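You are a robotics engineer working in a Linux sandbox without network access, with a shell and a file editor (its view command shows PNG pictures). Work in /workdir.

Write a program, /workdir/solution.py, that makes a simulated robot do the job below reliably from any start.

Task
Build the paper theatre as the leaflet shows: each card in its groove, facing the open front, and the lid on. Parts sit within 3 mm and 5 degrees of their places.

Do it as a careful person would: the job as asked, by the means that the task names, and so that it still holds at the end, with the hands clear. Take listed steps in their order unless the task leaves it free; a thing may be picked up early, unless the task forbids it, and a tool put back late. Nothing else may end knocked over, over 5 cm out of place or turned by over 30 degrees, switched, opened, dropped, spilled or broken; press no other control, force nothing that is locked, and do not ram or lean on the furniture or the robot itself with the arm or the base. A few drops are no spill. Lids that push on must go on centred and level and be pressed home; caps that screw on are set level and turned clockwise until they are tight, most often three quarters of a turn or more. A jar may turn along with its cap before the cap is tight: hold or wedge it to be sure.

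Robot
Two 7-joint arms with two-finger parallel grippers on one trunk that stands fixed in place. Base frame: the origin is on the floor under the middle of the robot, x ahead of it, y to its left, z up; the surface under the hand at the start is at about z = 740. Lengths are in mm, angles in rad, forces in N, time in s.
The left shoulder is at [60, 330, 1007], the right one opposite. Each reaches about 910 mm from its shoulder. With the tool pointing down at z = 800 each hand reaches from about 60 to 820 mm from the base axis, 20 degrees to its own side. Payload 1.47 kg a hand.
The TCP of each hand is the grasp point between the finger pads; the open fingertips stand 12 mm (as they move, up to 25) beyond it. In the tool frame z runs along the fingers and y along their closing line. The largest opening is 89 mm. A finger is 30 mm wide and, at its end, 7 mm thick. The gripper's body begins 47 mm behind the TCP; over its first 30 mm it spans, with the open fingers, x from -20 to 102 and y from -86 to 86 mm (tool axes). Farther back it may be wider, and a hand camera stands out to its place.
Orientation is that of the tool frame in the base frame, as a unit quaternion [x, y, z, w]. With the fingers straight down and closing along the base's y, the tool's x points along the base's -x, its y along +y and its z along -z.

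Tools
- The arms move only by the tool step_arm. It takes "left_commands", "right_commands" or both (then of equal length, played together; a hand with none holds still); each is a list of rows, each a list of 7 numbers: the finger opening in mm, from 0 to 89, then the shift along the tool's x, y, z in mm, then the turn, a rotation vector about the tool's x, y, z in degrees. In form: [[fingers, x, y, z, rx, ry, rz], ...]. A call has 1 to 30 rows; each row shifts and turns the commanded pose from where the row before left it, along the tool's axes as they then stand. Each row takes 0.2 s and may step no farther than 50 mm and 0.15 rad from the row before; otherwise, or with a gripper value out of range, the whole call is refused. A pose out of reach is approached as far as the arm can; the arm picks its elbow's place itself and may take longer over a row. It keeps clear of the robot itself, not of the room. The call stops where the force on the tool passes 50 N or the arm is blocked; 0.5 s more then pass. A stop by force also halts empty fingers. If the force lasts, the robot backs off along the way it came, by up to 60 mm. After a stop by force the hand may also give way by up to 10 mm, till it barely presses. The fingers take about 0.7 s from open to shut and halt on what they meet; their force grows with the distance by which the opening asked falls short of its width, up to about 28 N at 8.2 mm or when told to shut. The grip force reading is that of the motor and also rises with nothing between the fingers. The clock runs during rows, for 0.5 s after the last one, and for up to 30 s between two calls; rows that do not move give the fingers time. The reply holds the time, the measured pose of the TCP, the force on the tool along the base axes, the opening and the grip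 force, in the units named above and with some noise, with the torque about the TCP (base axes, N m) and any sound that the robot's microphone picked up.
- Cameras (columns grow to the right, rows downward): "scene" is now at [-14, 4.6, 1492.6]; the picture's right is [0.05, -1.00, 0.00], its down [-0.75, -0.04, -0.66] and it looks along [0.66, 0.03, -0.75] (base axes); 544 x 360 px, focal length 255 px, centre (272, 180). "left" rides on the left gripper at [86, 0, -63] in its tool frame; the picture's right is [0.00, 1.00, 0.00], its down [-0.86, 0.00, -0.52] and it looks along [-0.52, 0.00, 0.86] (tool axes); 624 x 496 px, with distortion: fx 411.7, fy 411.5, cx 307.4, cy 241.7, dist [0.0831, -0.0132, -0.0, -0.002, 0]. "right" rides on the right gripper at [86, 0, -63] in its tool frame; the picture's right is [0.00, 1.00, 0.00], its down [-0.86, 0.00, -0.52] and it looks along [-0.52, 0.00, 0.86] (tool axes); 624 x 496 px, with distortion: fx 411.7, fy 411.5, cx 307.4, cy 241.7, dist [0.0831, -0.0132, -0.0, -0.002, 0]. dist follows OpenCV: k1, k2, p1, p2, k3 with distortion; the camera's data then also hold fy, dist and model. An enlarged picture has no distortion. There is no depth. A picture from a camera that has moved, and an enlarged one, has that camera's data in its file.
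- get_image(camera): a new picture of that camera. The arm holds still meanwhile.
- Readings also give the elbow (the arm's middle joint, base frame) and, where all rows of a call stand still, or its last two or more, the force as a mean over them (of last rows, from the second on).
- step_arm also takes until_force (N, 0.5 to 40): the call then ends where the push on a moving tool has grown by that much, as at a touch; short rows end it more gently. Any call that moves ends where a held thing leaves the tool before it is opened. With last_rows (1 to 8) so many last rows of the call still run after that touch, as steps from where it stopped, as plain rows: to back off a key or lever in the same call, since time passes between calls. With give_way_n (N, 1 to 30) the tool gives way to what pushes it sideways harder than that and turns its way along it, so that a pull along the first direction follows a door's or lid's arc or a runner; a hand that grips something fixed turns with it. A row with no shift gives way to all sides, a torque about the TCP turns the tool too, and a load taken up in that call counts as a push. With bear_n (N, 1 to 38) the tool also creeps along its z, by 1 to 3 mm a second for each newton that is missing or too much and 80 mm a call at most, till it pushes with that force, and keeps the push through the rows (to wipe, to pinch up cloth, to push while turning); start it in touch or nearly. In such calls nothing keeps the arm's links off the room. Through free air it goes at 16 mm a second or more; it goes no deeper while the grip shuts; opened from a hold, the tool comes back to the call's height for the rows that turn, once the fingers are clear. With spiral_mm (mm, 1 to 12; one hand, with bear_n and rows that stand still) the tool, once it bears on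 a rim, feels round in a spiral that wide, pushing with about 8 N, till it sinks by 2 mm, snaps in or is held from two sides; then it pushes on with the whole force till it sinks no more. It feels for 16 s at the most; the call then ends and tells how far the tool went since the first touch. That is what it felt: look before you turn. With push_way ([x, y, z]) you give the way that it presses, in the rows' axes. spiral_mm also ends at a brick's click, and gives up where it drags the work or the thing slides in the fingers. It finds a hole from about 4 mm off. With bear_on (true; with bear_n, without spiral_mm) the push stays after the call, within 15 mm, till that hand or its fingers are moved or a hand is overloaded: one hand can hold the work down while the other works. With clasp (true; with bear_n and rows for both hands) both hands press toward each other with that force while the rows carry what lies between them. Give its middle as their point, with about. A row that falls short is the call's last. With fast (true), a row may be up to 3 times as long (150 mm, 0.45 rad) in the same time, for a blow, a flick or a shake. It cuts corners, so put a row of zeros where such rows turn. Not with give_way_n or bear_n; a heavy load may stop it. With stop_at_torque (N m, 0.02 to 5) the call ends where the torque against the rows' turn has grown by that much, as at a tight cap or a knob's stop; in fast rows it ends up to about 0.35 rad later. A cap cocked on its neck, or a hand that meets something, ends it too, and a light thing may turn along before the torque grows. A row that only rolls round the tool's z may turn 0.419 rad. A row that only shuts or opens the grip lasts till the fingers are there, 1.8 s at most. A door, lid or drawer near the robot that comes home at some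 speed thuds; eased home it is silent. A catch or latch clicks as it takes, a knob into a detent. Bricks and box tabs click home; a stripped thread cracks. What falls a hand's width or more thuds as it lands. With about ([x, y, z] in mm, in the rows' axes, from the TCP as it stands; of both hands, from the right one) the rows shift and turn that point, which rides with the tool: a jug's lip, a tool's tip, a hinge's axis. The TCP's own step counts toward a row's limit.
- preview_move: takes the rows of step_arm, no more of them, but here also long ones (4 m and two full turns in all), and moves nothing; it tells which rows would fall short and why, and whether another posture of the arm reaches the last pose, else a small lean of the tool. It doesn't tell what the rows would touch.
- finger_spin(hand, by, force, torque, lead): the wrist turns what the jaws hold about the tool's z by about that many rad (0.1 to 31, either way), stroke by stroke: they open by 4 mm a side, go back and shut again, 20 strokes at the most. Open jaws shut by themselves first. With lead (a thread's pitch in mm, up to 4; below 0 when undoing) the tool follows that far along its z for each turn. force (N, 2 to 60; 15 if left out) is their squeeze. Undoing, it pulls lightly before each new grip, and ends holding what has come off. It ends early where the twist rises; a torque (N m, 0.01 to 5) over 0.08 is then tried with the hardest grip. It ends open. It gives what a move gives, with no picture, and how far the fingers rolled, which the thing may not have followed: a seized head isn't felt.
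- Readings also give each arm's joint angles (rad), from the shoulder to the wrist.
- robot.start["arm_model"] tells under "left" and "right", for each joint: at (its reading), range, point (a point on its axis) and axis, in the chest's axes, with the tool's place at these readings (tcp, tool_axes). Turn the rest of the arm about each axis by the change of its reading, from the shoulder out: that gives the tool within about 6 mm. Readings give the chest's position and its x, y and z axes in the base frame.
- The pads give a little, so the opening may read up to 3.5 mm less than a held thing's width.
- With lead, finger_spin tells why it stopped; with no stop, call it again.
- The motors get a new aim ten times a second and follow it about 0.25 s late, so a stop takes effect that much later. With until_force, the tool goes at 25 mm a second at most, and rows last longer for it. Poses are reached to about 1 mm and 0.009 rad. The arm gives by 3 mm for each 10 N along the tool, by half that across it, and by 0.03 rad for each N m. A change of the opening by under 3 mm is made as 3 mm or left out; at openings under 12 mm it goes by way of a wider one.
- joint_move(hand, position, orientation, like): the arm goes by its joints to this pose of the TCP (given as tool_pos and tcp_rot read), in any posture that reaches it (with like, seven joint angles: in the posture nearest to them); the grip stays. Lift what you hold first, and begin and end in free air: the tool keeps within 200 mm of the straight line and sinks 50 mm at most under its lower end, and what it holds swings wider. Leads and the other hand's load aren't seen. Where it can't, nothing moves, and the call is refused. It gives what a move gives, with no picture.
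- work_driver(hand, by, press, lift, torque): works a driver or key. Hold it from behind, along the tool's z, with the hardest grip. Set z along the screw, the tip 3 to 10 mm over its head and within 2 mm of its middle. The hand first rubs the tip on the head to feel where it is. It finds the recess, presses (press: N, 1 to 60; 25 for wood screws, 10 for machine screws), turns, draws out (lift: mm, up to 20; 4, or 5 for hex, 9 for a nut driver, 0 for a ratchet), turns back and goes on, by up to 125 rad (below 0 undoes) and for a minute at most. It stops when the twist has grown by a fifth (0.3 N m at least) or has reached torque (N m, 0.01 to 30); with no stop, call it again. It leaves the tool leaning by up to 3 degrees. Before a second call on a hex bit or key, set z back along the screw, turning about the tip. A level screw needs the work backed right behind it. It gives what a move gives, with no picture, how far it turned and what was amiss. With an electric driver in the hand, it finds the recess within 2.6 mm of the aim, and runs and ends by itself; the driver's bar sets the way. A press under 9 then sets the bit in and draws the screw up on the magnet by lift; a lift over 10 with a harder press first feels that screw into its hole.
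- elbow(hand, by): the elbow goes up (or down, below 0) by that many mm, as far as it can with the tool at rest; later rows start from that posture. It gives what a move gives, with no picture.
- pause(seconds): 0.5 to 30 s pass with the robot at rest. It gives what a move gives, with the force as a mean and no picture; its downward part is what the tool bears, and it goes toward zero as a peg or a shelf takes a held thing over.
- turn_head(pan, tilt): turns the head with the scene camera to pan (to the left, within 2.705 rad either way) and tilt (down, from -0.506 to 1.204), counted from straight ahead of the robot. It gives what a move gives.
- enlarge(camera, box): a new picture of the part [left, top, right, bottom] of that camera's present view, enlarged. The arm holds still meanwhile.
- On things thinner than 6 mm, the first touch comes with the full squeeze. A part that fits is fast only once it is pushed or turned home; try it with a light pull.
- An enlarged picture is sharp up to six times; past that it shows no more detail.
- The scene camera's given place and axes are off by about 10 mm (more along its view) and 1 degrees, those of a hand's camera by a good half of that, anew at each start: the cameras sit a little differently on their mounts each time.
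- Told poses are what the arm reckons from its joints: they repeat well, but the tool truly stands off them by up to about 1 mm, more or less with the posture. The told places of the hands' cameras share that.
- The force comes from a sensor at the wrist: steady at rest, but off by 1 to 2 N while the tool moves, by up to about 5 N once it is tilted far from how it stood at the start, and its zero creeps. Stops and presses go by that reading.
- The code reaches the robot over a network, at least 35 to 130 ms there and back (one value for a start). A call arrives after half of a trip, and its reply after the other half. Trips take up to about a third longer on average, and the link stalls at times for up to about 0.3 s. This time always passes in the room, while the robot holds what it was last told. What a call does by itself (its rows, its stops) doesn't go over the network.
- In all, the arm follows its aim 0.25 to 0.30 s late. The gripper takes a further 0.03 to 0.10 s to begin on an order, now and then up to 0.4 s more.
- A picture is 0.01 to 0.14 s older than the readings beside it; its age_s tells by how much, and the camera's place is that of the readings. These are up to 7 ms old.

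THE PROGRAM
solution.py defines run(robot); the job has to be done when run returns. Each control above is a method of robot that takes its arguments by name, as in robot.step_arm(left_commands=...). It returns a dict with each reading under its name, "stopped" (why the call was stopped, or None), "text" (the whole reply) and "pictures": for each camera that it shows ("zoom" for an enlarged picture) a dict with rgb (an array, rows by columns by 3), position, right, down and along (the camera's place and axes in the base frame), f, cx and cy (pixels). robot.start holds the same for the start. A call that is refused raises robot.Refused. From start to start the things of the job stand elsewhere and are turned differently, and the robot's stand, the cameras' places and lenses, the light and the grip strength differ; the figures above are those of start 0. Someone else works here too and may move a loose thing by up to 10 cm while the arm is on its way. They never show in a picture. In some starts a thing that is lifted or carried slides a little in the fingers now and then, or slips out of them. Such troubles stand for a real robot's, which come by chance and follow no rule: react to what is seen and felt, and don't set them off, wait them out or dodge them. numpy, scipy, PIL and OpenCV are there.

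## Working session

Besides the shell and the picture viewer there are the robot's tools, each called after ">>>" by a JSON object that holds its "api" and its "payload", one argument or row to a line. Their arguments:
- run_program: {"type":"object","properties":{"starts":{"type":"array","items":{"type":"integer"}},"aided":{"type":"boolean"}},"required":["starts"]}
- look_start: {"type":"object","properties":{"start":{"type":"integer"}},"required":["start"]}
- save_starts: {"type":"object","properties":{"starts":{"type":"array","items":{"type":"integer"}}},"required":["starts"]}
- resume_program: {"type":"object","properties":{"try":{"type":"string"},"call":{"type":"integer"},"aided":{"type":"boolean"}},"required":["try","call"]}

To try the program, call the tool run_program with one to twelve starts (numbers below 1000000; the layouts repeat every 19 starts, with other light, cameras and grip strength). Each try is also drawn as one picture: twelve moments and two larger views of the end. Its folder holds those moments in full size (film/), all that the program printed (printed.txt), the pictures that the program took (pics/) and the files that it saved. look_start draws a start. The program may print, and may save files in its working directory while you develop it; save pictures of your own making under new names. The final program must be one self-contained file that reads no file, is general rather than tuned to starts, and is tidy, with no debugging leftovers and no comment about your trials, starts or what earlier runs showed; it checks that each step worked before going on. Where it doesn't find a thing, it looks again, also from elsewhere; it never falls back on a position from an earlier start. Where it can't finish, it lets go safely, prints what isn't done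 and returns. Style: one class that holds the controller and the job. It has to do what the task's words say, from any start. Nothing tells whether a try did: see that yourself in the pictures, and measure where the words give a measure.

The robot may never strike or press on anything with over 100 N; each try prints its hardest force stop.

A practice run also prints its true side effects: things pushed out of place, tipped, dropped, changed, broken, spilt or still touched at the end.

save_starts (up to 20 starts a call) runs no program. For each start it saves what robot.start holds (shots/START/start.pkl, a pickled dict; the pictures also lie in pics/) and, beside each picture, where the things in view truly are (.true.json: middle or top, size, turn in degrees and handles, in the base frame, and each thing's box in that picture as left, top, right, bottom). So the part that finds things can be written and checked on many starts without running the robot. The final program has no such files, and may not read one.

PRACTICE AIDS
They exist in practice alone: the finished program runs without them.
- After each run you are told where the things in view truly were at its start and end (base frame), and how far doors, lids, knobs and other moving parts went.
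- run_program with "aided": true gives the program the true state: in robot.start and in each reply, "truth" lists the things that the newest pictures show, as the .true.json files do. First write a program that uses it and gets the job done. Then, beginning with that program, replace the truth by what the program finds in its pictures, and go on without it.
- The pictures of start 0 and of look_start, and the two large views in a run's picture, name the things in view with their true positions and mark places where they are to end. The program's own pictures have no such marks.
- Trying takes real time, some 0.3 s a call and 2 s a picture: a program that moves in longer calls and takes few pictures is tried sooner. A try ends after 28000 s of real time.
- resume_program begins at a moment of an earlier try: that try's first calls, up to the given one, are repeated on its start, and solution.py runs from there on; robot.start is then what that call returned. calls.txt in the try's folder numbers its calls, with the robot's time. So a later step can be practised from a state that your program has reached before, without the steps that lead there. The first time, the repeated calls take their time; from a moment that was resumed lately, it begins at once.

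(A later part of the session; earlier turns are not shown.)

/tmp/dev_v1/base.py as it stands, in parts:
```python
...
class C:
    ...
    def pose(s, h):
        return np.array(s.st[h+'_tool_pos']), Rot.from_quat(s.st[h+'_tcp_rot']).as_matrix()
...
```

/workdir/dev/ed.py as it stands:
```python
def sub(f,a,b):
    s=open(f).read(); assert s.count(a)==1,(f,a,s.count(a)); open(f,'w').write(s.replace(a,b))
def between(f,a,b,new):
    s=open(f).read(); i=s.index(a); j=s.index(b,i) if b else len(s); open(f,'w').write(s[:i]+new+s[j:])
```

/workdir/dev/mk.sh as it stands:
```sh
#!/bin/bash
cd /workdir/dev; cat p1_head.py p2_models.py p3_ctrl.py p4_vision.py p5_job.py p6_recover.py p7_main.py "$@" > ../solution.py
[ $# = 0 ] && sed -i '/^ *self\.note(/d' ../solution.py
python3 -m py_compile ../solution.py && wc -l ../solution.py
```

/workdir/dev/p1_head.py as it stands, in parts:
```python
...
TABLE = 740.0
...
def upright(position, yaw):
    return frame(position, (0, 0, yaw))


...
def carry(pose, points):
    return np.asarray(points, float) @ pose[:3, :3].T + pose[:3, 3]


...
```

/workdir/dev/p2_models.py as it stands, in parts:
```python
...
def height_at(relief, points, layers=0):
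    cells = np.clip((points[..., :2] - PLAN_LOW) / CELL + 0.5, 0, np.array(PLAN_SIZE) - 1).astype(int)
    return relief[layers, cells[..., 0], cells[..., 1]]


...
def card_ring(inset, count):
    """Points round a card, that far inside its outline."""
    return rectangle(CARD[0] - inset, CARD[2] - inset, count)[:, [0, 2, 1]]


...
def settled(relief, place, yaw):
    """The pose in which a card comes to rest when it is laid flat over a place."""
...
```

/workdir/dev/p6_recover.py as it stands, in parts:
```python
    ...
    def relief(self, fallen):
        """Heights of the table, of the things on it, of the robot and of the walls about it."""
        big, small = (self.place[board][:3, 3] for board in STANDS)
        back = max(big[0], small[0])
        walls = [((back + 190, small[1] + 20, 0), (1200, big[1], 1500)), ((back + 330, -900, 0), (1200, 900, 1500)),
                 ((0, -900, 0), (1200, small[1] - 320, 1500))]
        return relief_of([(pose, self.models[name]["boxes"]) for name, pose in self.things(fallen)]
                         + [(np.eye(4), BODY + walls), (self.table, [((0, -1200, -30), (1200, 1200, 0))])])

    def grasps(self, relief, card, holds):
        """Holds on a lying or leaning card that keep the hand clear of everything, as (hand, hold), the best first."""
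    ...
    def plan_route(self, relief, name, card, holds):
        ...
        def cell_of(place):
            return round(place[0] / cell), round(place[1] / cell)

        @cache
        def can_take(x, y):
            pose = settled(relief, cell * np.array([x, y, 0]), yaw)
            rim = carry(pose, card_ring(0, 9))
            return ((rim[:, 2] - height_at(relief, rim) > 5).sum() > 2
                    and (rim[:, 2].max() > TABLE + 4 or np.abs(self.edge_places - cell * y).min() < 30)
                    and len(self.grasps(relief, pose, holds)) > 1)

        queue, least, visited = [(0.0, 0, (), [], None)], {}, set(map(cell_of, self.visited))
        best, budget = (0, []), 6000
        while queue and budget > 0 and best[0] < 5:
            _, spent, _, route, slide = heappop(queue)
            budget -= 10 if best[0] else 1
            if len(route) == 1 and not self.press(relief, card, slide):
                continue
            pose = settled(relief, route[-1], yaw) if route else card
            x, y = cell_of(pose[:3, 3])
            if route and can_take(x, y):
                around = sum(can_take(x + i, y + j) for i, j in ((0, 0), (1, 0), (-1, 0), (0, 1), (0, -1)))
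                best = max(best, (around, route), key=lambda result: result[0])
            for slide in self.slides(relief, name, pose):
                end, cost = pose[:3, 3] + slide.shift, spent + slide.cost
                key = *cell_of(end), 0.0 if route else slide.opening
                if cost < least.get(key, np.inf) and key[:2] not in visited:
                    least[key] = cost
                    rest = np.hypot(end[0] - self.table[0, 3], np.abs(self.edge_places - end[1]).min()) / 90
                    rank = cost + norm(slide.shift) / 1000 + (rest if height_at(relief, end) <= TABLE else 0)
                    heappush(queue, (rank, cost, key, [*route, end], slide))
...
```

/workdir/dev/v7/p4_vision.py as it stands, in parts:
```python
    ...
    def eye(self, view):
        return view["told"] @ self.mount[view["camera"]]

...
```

```bash
cd /workdir/dev; cat ed.py; cat t39.py; cat t41.py; cat x22.py; cat h.py; cat inj.py; cat x20.py; cat cap.py; cat sm.sh; cat tr.py
```

```text
def sub(f,a,b):
    s=open(f).read(); assert s.count(a)==1,(f,a,s.count(a)); open(f,'w').write(s.replace(a,b))
def between(f,a,b,new):
    s=open(f).read(); i=s.index(a); j=s.index(b,i) if b else len(s); open(f,'w').write(s[:i]+new+s[j:])
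from lib import *
import sys
from multiprocessing import Pool
def setup(c):
    t=offline(); t.place=dict(c['place']); t.waiting=ORDER[ORDER.index(c['name']):]
    for n in ORDER[:ORDER.index(c['name'])]: t.models['case']['boxes'].append(carry(t.seat(n),[-CARD,CARD]))
    t.can_get_to=lambda *a: True; t.table=upright((c['edge'],0,TABLE),0)
    relief=t.relief(c['name'])
    tried=[settled(relief,carry(t.table,(18,y,0)),90) for y in (-100,-50,0,50,100,550)]
    t.edge_places=np.array([card[1,3] for card in tried if t.best_grasp(relief,card,t.sure_holds)]+[600])
    return t,relief
def one(c):
    t,relief=setup(c); card=c['card']; name=c['name']
    s=f"{c['i']:3} {c['run'][:3]}_{c['run'][-3:]}{c['call']:>5} {name:8} {np.round(card[:3,3]-UP*740).astype(int)} y{heading(card[:3,0])%180:.0f} t{np.degrees(np.arccos(card[2,1])):.0f} e{c['edge']:.0f}"
    if t.best_grasp(relief,card,t.sure_holds): return s+' GRASP'
    t0=time.time(); t.visited=[card[:3,3]]; t.route=t.plan_route(relief,name,card,t.sure_holds); s+=f' {time.time()-t0:.0f}s '
    if not t.route: return s+'NONE'
    for p in list(t.route):
        t.route=[p]; k=t.next_stroke(relief,name,card)
        s+=f" {'?' if not k else 'P' if k[1] else 'D'}({p[0]:.0f},{p[1]:.0f})"; card=settled(relief,p,heading(card[:3,0]))
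    return s
L=[dict(c,i=i) for i,c in enumerate(pickle.load(open('landings.pkl','rb')))]
if __name__=='__main__':
    cv2.setNumThreads(0)
    with Pool(2) as p: R=p.map(one,[L[int(i)] for i in sys.argv[1:]] or L,1)
    print(sum('GRASP' in r for r in R),'direct of',len(R))
    for r in R:
        if 'GRASP' not in r: print(r)
from t39 import *
def pic(i,route):
    c=L[i]; t,relief=setup(c); card=c['card']; yaw=heading(card[:3,0])
    im=cv2.applyColorMap(np.clip((relief[0]-735)*6,0,255).astype(np.uint8),cv2.COLORMAP_VIRIDIS); im=cv2.resize(im,None,fx=3,fy=3,interpolation=cv2.INTER_NEAREST)
    px=lambda p:((p[...,1::-1]-PLAN_LOW[::-1])/CELL*3+1.5).astype(np.int32)
    poses=[card]+[settled(relief,np.array([*p,740.]),yaw) for p in route]
    for k,p in enumerate(poses): cv2.polylines(im,[px(carry(p,CARD*[(-1,0,-1),(1,0,-1),(1,0,1),(-1,0,1)]))],True,(0,0,255) if k else (255,255,255),1)
    g=t.grasps(relief,poses[-1],t.sure_holds); print(i,poses[-1][:3,3].round(),'tilt',np.degrees(np.arccos(poses[-1][2,1])).round(),len(g),g and (g[0][0],g[0][1].depth,g[0][1].scoop))
    for h,hold in g[:1]:
        P=poses[-1]@hold.pose; cv2.line(im,px(P[:3,3]),px(carry(P,(0,0,-80))),(255,0,255),2)
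    m=px(poses[-1][:3,3]); im=im[m[1]-200:m[1]+200,m[0]-200:m[0]+200][::-1,::-1].copy(); cv2.putText(im,str(i),(5,20),0,0.7,(255,255,255),2); return im
ims=[pic(*a) for a in [(42,[(326,102),(338,103)]),(98,[(365,168)]),(22,[(577,148)]),(65,[(506,230)]),(61,[(456,311),(470,338)]),(103,[(325,-92),(374,-116)]),(84,[(683,289)]),(89,[(580,-128)]),(79,[(367,-162),(420,-202)])]]
cv2.imwrite('m.png',np.vstack([np.hstack(ims[i:i+3]) for i in (0,3,6)]))

def _resume(robot, run, index, name, last=None):
    t = resumed(robot, run, index)
    t.waiting = ORDER[ORDER.index(name):]
    for n in ORDER[:ORDER.index(name)]: t.models["case"]["boxes"].append(carry(t.seat(n), [-CARD, CARD]))
    take = t.take_card
    def once(n):
        t.take_card = take
        if last: t.last_seen = np.array([*last, TABLE])
        raise RuntimeError('resumed')
    t.take_card = once
    try: t.install_card(name)
    except LookupError as e: print('FAILED', e)
    return t

import glob
def resumed(robot, name, index):
    d = sorted(glob.glob(f'/workdir/runs/{name}*'))[-1]
    l = pickle.load(open(d + '/views.pkl', 'rb'))[index]
    st = dict(robot.start)
    if 'arm_model' not in st: st['arm_model'] = pickle.load(open('/workdir/shots/0/start.pkl', 'rb'))['arm_model']
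    robot.start = st
    t = Theatre(robot); t.mount = dict(l['mount']); t.place = dict(l['place'])
    t.opening = {h: (0.0 if st[h + '_finger_gap'] < 4 else round(st[h + '_finger_gap'])) for h in SIDE}
    t.overview = t.look('scene')
    return t
def true(t, name):
    for th in t.state.get('truth', []) or []:
        if name in th['name']: return {k: th[k] for k in ('centre', 'yaw', 'tilt', 'foot_top_z') if k in th}
def touch(t, h, x, y, yaw, op, force=3, tilt=(0, 0, 0), z=740, down=6):
    t.opening[h] = op
    tip = 25 - 0.0021 * (op - 15) ** 2
    def at(d): return turned(pointing_down((x, y, z + tip + d), yaw), tilt, (x, y, z + d))
    t.travel(h, at(12 + 0.3 * norm(tilt)))
    t.move(h, at(-down), step=1.5, until=3)
    if force: t.play(h, t.still(h, 5), bear_n=force)
    t.note('touch', op, t.tool(h), t.state[h + '_wrist_force']); t.track(h, t.tool(h))
def up(t, h, name=None):
    t.track(h, t.tool(h)); t.move(h, shifted(t.tool(h), UP * 60))
    if name: t.zoom(t.tool(h)[:3, 3] - UP * 80, 500); t.note(name, true(t, name))
def slide(t, h, shift, force, step=10, parts=2):
    for i in range(parts):
        o = {'bear_n': force} if force else {}
        t.play(h, t.rows(h, [shifted(t.aim[h], np.array(shift) / parts)], step), **o)
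        t.aim[h] = shifted(t.aim[h], np.array(shift) / parts); t.track(h, t.aim[h])
        t.note('  slid', t.tool(h)[:3, 3], t.state[h + '_wrist_force'])
def scoop(t, h, near, yaw, L, flip, push, gap=40.0, t0=3.0, t1=20.0, over=0.2, floor=740.0, step=4, shots=()):
    """near: middle of the near edge; yaw: frame whose +y is the push direction."""
    t.opening[h] = gap
    tip = 25 - 0.0021 * (gap - 15) ** 2
    E = upright((*near, floor), yaw)
    def at(y, z, tilt): return E @ frame((0, y, z), (tilt, 0, 0)) @ pointing_down((0, gap / 2, tip), 180 * flip)
    t.travel(h, at(-8, 12, t0))
    t.move(h, at(-8, -6, t0), step=1.5, until=3)
    t.play(h, t.still(h, 5), bear_n=1.5); t.track(h, t.tool(h))
    P = lambda: carry(inv(E) @ t.tool(h), (0, gap / 2 * (1 if flip else -1), tip))
    t.note('down', P(), t.state[h + '_wrist_force'])
    z0 = P()[2]
    t.play(h, t.rows(h, [at(push, P()[2], t0)], 3), bear_n=1.5); t.track(h, t.tool(h))
    t.note(' push', P(), t.state[h + '_wrist_force']); z0 = P()[2]
    y0 = P()[1]
    way = []
    for a in np.radians(np.arange(2, 41, 2)):
        way.append(at(y0 + L * (1 - np.cos(a)) + over * L * np.sin(a), z0 + L * np.sin(a), t0 + (t1 - t0) * min(a / 0.5, 1)))
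    t.move(h, *way, step=step); t.note('arc', P(), t.state[h + '_wrist_force'])
    t.zoom(carry(E, (0, y0 + 45, 40)), 300); t.look(h)
    a = np.radians(90 - t1); y1 = y0 + L + over * L * 0.4
    t.move(h, at(y1 - (L - 20) * np.cos(a) - 10, z0 + (L - 20) * np.sin(a), t1), step=4); t.note('up', P(), t.state[h + '_wrist_force'])
    t.zoom(carry(E, (0, y0 + 45, 40)), 300); t.look(h)
    t.grip(h, 0.0); t.note('shut', t.state[h + '_wrist_force'])
    t.move(h, shifted(t.tool(h), UP * 40), step=10)
    t.zoom(carry(E, (0, y0 + 45, 40)), 300); t.look(h)
def push(t, h, card, edge, length, radius=None, op=60.0, force=6, step=8, floor=740.0, pitch=2.0):
    """card: flat frame (x width, y toward top); edge: 0..3 quarter turns of the push direction from +x."""
    half = (60, 45)[edge % 2]; t.opening[h] = op; tip = 25 - 0.0021 * (op - 15) ** 2
    F = card @ frame(turn=(0, 0, 90 * edge))
    def moved(s): return F @ (frame((s, 0, 0)) if radius is None or s < 0 else frame((0, radius, 0), (0, 0, np.degrees(s / radius))) @ frame((0, -radius, 0)))
    holds = [frame((-half, 0, 0), (0, pitch, 0)) @ pointing_down((-15, 0, tip), f) for f in (0, 180)]
    hold = min(holds, key=lambda q: max(abs(t.split(h, moved(s) @ q)[1]) for s in (0, length)))
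    start = moved(-7) @ hold
    t.travel(h, shifted(start, UP * 12)); t.move(h, shifted(start, UP * -6), step=1.5, until=3)
    t.play(h, t.still(h, 4), bear_n=force); t.track(h, t.tool(h)); dz = t.aim[h][2, 3] - start[2, 3]
    t.note('down', dz, t.state[h + '_wrist_force'])
    t.play(h, t.rows(h, [shifted(moved(s) @ hold, UP * dz) for s in np.linspace(0, length, int(length / step) + 1)], step + 4) + t.still(h), bear_n=force)
    t.note('pushed', t.state[h + '_wrist_force'], inv(moved(length) @ hold) @ t.tool(h)); t.track(h, t.tool(h))
    t.move(h, t.aim[h] @ frame((0, 0, -3)), shifted(t.aim[h], UP * 120))
    t.look(h)
    return moved(length) @ frame(turn=(0, 0, -90 * edge))
def stock(t, start, name):
    import json
    tr = {}
    for c in ('scene', 'left', 'right'):
        for th in json.load(open(f'/workdir/shots/{start % 19}/pics/000_{c}.true.json'))['things']: tr[th['name'].replace(' card', '').replace('theatre ', '')] = th
    for b, names in STANDS.items():
        n = [n for n in names if n in tr][0]; t.place.setdefault(b, upright((*tr[n]['centre'][:2], TABLE), tr[n]['yaw']) @ frame((-names[n][0], -names[n][1], 0)))
    t.place.setdefault('lid', upright((*tr['lid']['centre'][:2], 758), tr['lid']['yaw']))
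    t.waiting = ORDER[ORDER.index(name):]
    for n in ORDER[:ORDER.index(name)]: t.models["case"]["boxes"].append(carry(t.seat(n), [-CARD, CARD]))

def _inject(plan_fn):
    line_up, play = Theatre.line_up, Theatre.play
    def lu(self, hand, name, held, goal):
        if not hasattr(self, 'todo'):
            self.rng = np.random.default_rng(int(abs(self.robot.start['left_tool_pos'][0]) * 10)); self.todo = plan_fn(self.rng); self.note('PLAN', list(self.todo))
        if name in self.todo: self.todo.remove(name); self.armed = name
        return line_up(self, hand, name, held, goal)
    def pl(self, hand, rows, **o):
        name = getattr(self, 'armed', None)
        if not name: return play(self, hand, rows, **o)
        self.armed = None; n = len(rows) - 2; k = int(self.rng.integers(int(n * (LOW if name != "lid" else 0)), max(1, int(n * SHARE)) + 1))
        rows = [list(r) for r in rows + self.still(hand, 3)]
        for r in rows[k:]: r[0] = 45.0 if name == 'lid' else 14.0
        play(self, hand, rows[:k + 3]); self.rest(1.0); play(self, hand, self.still(hand, 4))
        self.note('INJECT', name, f'{k}/{n}', self.tool(hand)[:3, 3]); return False
    Theatre.line_up, Theatre.play = lu, pl
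_ff = Theatre.find_fallen
def _ff2(self, name):
    r = _ff(self, name); th = [t for t in self.state.get('truth') or [] if name in t['name']]
    if th: self.note('  true', th[0]['centre'], th[0]['yaw'], th[0]['tilt'], 'found', r[:3, 3], heading(r[:3, 0]), np.degrees(np.arccos(r[2, 1])))
    return r
Theatre.find_fallen = _ff2
LOW, SHARE = 0.2, 1.0
_inject(lambda rng: [str(n) for n in rng.choice(ORDER, 3, replace=False)])
CAP = 2400
#!/bin/bash
# summary of a batch: ./sm.sh 036
for d in /workdir/runs/$1_*; do python3 - $d <<'P'
import sys,re
L=open(sys.argv[1]+'/log.txt').read().splitlines(); out=sys.argv[1].split('/')[-1]+':'
for l in L:
    w=l.split()
    if len(w)<3: continue
    if w[2]=='INJECT': out+=f'\n  {w[1]} {w[3]} {w[4]}:'
    elif w[2]=='find_fallen' and (not out.endswith(')')) and '<' in l: p=[float(x) for x in l[l.rindex('<')+1:].split()[:3]]; last=f' ({p[0]:.0f},{p[1]:.0f},{p[2]-740:.0f})'; out+=last if out[-1] in ':-.' else ''
    elif w[2]=='grasp' and w[3]!='None': out+=f' {w[3][0]}{w[5]}{"p" if w[6]=="b0" else "s"}'
    elif w[2]=='pick_up': out+='+' if w[-1]=='True' else '-'
    elif w[2]=='plan_route': out+=f' plan{l.count(chr(91))-1}'
    elif w[2]=='touched': out+=' D' if w[3]=='True' and abs(float(w[4]))<4 else ' d?'
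    elif w[2]=='hand_over': out+=' H'
    elif w[2]=='card_is_seated' and out[-1] not in ':.' and w[-1]=='True': out+=' seated.'
    elif w[2]=='RAISED': out+=f' [{w[1]} '+' '.join(w[4:])+']'
    elif w[2:4]==['fallen','lid']: out+=f' lid?{w[4]},{w[5]}'
    elif w[2:4]==['lid','on']: out+=f' on:{w[4]}'
    elif 'Error' in l and 'raise' not in l: out+=' '+l
    elif 'limit' in l or ('STOP' in l and 'by as much' not in l and 'left the' not in l): out+=' !'+w[1]
print(out)
P
done
import sys,re,glob
import numpy as np
from scipy.spatial.transform import Rotation as R
d=glob.glob(f'/workdir/runs/{sys.argv[1]}*')[0]; on=False; o=''; n=0
for l in open(d+'/log.txt'):
    w=l.split()
    if len(w)<3: continue
    if w[2]=='INJECT': on=w[3]==sys.argv[2]
    if not on: continue
    if w[2]=='find_fallen' and '<' in l:
        v=[float(x) for x in l[l.rindex('<')+1:l.rindex('>')].split()]; m=R.from_rotvec(np.radians(v[3:])).as_matrix()
        o+=f'\n{w[1]} ({v[0]:.0f},{v[1]:.0f},{v[2]-740:.0f}) y{np.degrees(np.arctan2(m[1,0],m[0,0]))%180:.0f} t{np.degrees(np.arccos(m[2,1])):.0f}'
    elif w[2]=='plan_route': o+=' plan '+re.sub(r' [0-9.]+\]',']',re.sub(r'\.\d\d','',' '.join(w[4:])))
    elif w[2]=='next_stroke' and w[4]!='None':
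        a,b=[[float(x) for x in s.split()[:3]] for s in re.findall(r'<([^>]*)>',l.split('->')[1])]
        o+=f' {w[4][1]}@({a[0]:.0f},{a[1]:.0f})+({b[0]-a[0]:.0f},{b[1]-a[1]:.0f})'
    elif w[2] in ('touched','RAISED','pick_up','short','grip'): o+=' '+' '.join(w[2:])
    elif w[2]=='grasp' and w[3]!='None': o+=' '+' '.join(w[3:7])
print(o)
```

```bash
cd /workdir/dev; cat debug.py dbg2.py; nproc; ls ../ | head -30; ls ../tries 2>/dev/null | tail -30
```

```text
import pickle, traceback, time
_log = open('log.txt', 'w'); _views = []
def _fmt(a):
    if isinstance(a, np.ndarray) and a.shape == (4, 4): return '<' + ' '.join(f'{v:.2f}' for v in np.r_[a[:3, 3], turn_of(a)]) + '>'
    if isinstance(a, (float, np.floating)): return f'{a:.2f}'
    if isinstance(a, (list, tuple, np.ndarray)): return '[' + ' '.join(_fmt(v) for v in a) + ']'
    if isinstance(a, dict): return f"view{a['id']}:{a['camera']}" if 'told' in a else '{' + ' '.join(f'{k}:{_fmt(v)}' for k, v in a.items()) + '}'
    return str(a)
def _note(self, *a):
    _log.write(f"{self.state['t']:.1f} #{self.robot.count} " + ' '.join(_fmt(v) for v in a) + '\n'); _log.flush()
Theatre.note = _note
_view = Theatre.view
def _v(self, camera, picture):
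    v = _view(self, camera, picture); v['id'] = len(_views)
    _views.append(dict(hand=camera, pic={**picture, 'rgb': cv2.imencode('.png', picture['rgb'])[1]}, mount=dict(self.mount), place=dict(self.place),
                       st={k: x for k, x in self.state.items() if k not in ('pictures', 'truth', 'arm_model', 'text')}))
    return v
Theatre.view = _v
def _wrap(name, args):
    f = getattr(Theatre, name)
    def g(self, *a, **k):
        try: r = f(self, *a, **k)
        except RuntimeError as e:
            if not getattr(e, 'seen', 0): self.note('RAISED', name, e); e.seen = 1
            raise
        self.note(name, *a[:args], '->', r); return r
    setattr(Theatre, name, g)
for _n, _k in dict(locate=2, grip=2, search_views=0, find_fallen=1, read_faces=0, hand_over=0, measure_table=0, plan_route=0, next_stroke=0, draw_near=0, card_is_seated=1, **globals().get('TRACE', {})).items():
    if hasattr(Theatre, _n): _wrap(_n, _k)
class _Robot:
    def __init__(self, robot): self._r = robot; self.count = 0; self.start = robot.start; self.Refused = robot.Refused
    def __getattr__(self, name):
        f = getattr(self._r, name)
        def g(**k):
            r = f(**k); self.count += 1
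            if r.get('stopped'): _log.write(f"   STOP #{self.count} {name}: {r['stopped'][:75]} F {r.get('left_wrist_force')} {r.get('right_wrist_force')} T {r.get('left_torque')} {r.get('right_torque')} gap {r.get('left_finger_gap')} {r.get('right_finger_gap')}\n")
            for key in r:
                if 'sound' in key and r[key]: _log.write(f"   SOUND #{self.count} {r[key]}\n")
            return r
        return g
_run = run
def run(robot):
    t0 = time.time()
    try: _run(_Robot(robot))
    except Exception:
        _log.write(traceback.format_exc()); print(traceback.format_exc().splitlines()[-1])
    _log.write(f'real {time.time()-t0:.0f}\n'); _log.flush()
    pickle.dump(_views, open('views.pkl', 'wb'))

_n0 = Theatre.note
def _n1(self, *a):
    if a[0] == 'grasp' and a[1]:
        h, x = a[1]; a = ('grasp', h, f'o{x.opening} d{x.depth} b{x.scoop}', x.pose)
    if a[0] == 'raised':
        self.look(a[1]); a = ('raised', [(th['name'], th['centre'], th['tilt']) for th in self.state.get('truth') or [] if 'card' in th['name'] and th['tilt'] > 3])
    _n0(self, *a)
Theatre.note = _n1

_pu = Theatre.pick_up
def _pu2(self, name, card, hand, hold):
    _pu(self, name, card, hand, hold); self.note('pick_up', '->', self.holds(hand))
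Theatre.pick_up = _pu2
_play = Theatre.play
def _play2(self, *a, **k):
    if self.state['t'] > globals().get('CAP', 1e9): raise LookupError('time cap')
    return _play(self, *a, **k)
Theatre.play = _play2
2
__pycache__
dev
pics
runs
shots
solution.py
start0
```

```bash
cd /workdir/dev; python3 - <<'E'
from ed import *
between('p6_recover.py','        @cache\n        def can_take','        queue, least','''        def can_take(pose):
            rim = carry(pose, card_ring(0, 9))
            return ((rim[:, 2] - height_at(relief, rim) > 5).sum() > 2
                    and (rim[:, 2].max() > TABLE + 4 or np.abs(self.edge_places - pose[1, 3]).min() < 30)
                    and len(self.grasps(relief, pose, holds)) > 1)

''')
between('p6_recover.py','            x, y = cell_of(pose[:3, 3])\n','                best = max(best, (around','''            if route and can_take(pose):
                beside = [settled(relief, carry(upright(route[-1], turn), (cell, 0, 0)), yaw) for turn in (0, 90, 180, 270)]
                around = 1 + sum(other[2, 3] < pose[2, 3] + 4 and can_take(other) for other in beside)
''')
sub('p6_recover.py','''                beside = [settled(relief, carry(upright(route[-1], turn), (cell, 0, 0)), yaw) for turn in (0, 90, 180, 270)]
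''','''                beside = [settled(relief, route[-1] + cell * way, yaw) for way in (*np.eye(3)[:2], *-np.eye(3)[:2])]
''')
sub('p6_recover.py','[((0, -1200, -30), (1200, 1200, 0))]','[((-2, -1200, -30), (1200, 1200, 0))]')
E
./mk.sh debug.py dbg2.py >/dev/null; cat lib.py | head -40; time OMP_NUM_THREADS=1 python3 t39.py
```

```text
import pickle, types, time
exec(''.join(open('/workdir/dev/'+f).read() for f in ['p1_head.py','p2_models.py','p3_ctrl.py','p4_vision.py']))
from truth import start, truth
from mont import mont
def offline():
    return Theatre(types.SimpleNamespace(start=start(0)))
def mk(t,l):
    t.state=l['st']; v=t.view(l['hand'],l['pic']); v['rgb']=l['pic']['rgb']; return v
def tpose(tr,n):
    c=list(tr[n]['centre']); c[2]={'case':740,'lid':758}.get(n,791); return upright(c,tr[n]['yaw'])
def draw(t,v,things,mount=None,sc=1):
    eye=v['told']@(mount or t.mount)[v['camera']]
    im=cv2.resize(np.ascontiguousarray(v['image'][:,:,::-1]).astype(np.uint8),None,fx=sc,fy=sc,interpolation=cv2.INTER_CUBIC)
    solids=things
    for n,p in things:
        m=t.match(v,eye,n,p,solids,2)
        if m is None: continue
        px=project(v,carry(inv(eye)@p,m[0])); good=(np.abs(((px-m[1])*m[2]).sum(1))<1.2)&(m[3]>0)
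        for q,nn,g in zip((px+.5)*sc-.5,m[2],good):
            d=nn[::-1]*(1,-1)*2*sc
            cv2.line(im,tuple(np.round((q-d)*16).astype(int)),tuple(np.round((q+d)*16).astype(int)),(0,255,0) if g else (0,0,255),1,cv2.LINE_AA,4)
    return im
def diff(a,b):
    d=inv(b)@a; return np.round(np.r_[d[:3,3],turn_of(d)],2)
exec('class Theatre(Theatre):\n'+open('/workdir/dev/p5_job.py').read()+open('/workdir/dev/p6_recover.py').read()+'    def note(self,*a): pass\n')
import glob
class Run:
    def __init__(s,name):
        s.dir=sorted(glob.glob(f'/workdir/runs/{name}*'))[-1]; s.log=pickle.load(open(s.dir+'/views.pkl','rb')); s.t=offline()
    def __call__(s,i):
        l=s.log[i]; l=dict(l,pic=dict(l['pic'],rgb=cv2.imdecode(l['pic']['rgb'],1)))
        s.t.mount=dict(l['mount']); s.t.place=dict(l['place']); return mk(s.t,l)
def fm(a): return '<' + ' '.join(f'{v:.2f}' for v in np.r_[a[:3, 3], turn_of(a)]) + '>'
62 direct of 105
  1 036_140 #159 cottage  [ 538 -224   17] y85 t10 e251 1s  P(504,-235)
  7 036_144 #183 mountain [496 225   7] y94 t0 e198 14s  P(405,256) P(354,358) P(301,465) P(250,568) P(220,566)
  8 038_161  #70 sky      [ 746 -221   10] y112 t12 e198 10s  D(733,-234) D(703,-233) P(696,-217)
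 22 049_166 #129 mountain [589 175   6] y90 t0 e200 13s  P(572,137)
 24 049_167  #72 sky      [ 689 -339   19] y102 t0 e252 20s  D(730,-330) D(734,-306)
 28 050_168 #185 orchard  [326 249   1] y138 t0 e197 0s  P(275,358) D(314,465) P(225,546)
 29 050_169 #154 orchard  [410 285   1] y91 t1 e200 8s  P(363,396) P(262,435) D(260,555) P(218,555)
 30 050_169 #339 fence    [572   9  10] y26 t8 e200 1s  D(584,5) P(573,-0) P(576,-54)
 32 050_170 #149 pine     [424 156   4] y13 t3 e198 11s  P(436,154) D(318,174) P(292,285) D(266,402) D(285,514) P(219,607)
 36 050_172 #224 arch     [316  71   1] y105 t1 e198 11s  P(290,169) P(260,286) P(276,404) D(245,521) P(220,554)
 37 050_173  #69 sky      [ 703 -176   19] y99 t0 e248 27s  D(756,-189)
 42 050_175 #215 arch     [317 110   1] y73 t1 e200 14s  P(305,223) P(294,343) D(282,456) D(272,558) P(218,552)
 43 051_181  #72 sky      [ 684 -317   19] y87 t0 e251 1s  D(739,-343)
 45 067_339  #73 sky      [ 767 -263   10] y88 t12 e196 2s  P(737,-262) P(736,-286)
 49 070_343 #204 fence    [ 544 -124   16] y90 t9 e199 2s  D(555,-119)
 50 070_343 #389 arch     [351  26   7] y88 t9 e199 24s  D(270,114) P(274,234) P(279,348) D(237,460) D(241,550) P(219,560)
 51 070_344  #89 mountain [514 269   4] y97 t4 e249 9s  P(415,296) P(356,401) P(300,500) P(268,558)
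 52 070_344 #228 mountain [607 254   1] y28 t0 e249 12s  P(488,242) P(470,240) D(382,312) P(328,413) P(271,519) P(268,548)
 57 070_346 #193 orchard  [437 377   4] y89 t5 e198 1s  P(415,387) P(373,493) P(263,541) P(219,560)
 59 070_347 #289 orchard  [432 163   0] y90 t0 e301 12s  D(388,268) P(341,379) P(340,493) P(319,543)
 60 070_348  #74 sky      [ 583 -174   15] y90 t11 e200 2s  D(584,-126)
 61 070_348 #182 mountain [546 209   5] y19 t4 e200 17s  P(478,186) P(457,248)
 62 070_348 #768 fence    [544 -81  15] y77 t12 e200 0s  D(554,-88)
 64 070_349 #195 orchard  [432 218   1] y89 t0 e249 10s  P(395,313) P(354,419) P(314,520) P(270,539)
 65 070_349 #371 arch     [688 266   8] y89 t0 e249 15s  P(686,200) P(566,203) P(506,230)
 71 070_352 #215 orchard  [447 266   0] y92 t0 e253 2s  P(416,181) P(308,177) P(271,75)
 72 070_353  #73 sky      [553  26   0] y91 t0 e198 8s NONE
 74 070_354 #225 arch     [655 398   7] y83 t0 e198 23s  P(641,291) P(522,306) P(415,319) P(462,403) P(477,351)
 76 074_343 #204 fence    [ 539 -121   16] y92 t9 e199 5s  P(544,-110) D(546,-199)
 78 074_344  #91 mountain [513 273   4] y97 t4 e249 10s  P(463,362) D(404,467) P(300,496) P(268,554)
 79 074_345 #137 cottage  [ 411 -105   14] y165 t12 e200 1s  P(367,-162) P(420,-202)
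 83 074_346 #176 orchard  [438 372   5] y89 t6 e198 7s  P(416,428) P(373,540) P(264,589) P(216,590)
 84 074_346 #407 arch     [676 306  14] y88 t8 e198 1s  P(683,289)
 87 074_347 #252 orchard  [429 172   0] y90 t0 e301 12s  D(385,277) P(339,388) P(338,502) P(320,546)
 89 074_348  #74 sky      [ 580 -170   16] y90 t12 e200 1s  D(580,-116)
 91 074_349 #175 orchard  [427 199   1] y90 t0 e249 14s  P(316,154) P(272,49)
 92 074_349 #381 arch     [689 272   7] y88 t0 e249 14s  P(686,170) P(566,174) P(452,177) P(350,180) P(306,81) P(267,-6)
 95 074_350 #201 pine     [574 394   7] y93 t0 e200 3s  D(571,448) D(519,556) D(399,550) P(286,590) P(218,614)
 98 074_351 #276 arch     [313 110   1] y71 t1 e200 14s  P(306,230) P(298,349) D(335,457) P(245,537) P(218,560)
100 074_352 #215 orchard  [446 276   0] y90 t0 e253 4s  P(400,388) P(355,499) P(272,533)
101 074_353  #81 sky      [516  36  44] y90 t78 e198 1s NONE
103 074_354 #202 fence    [393 -33   5] y64 t3 e198 16s  D(274,-25) P(282,95) P(290,215) P(338,311) P(260,402) D(268,522) P(219,546)
104 074_354 #556 arch     [656 383   7] y84 t0 e198 14s  P(609,299) P(490,312) P(377,324) P(343,439) P(254,488) D(220,604)
real	3m49.681s
user	7m20.707s
sys	0m1.511s
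```

```bash
cd /workdir/dev; mkdir -p v8; cp p[1-7]_*.py v8/; ./mk.sh debug.py dbg2.py inj.py x20.py cap.py
```

```text
1810 ../solution.py
```

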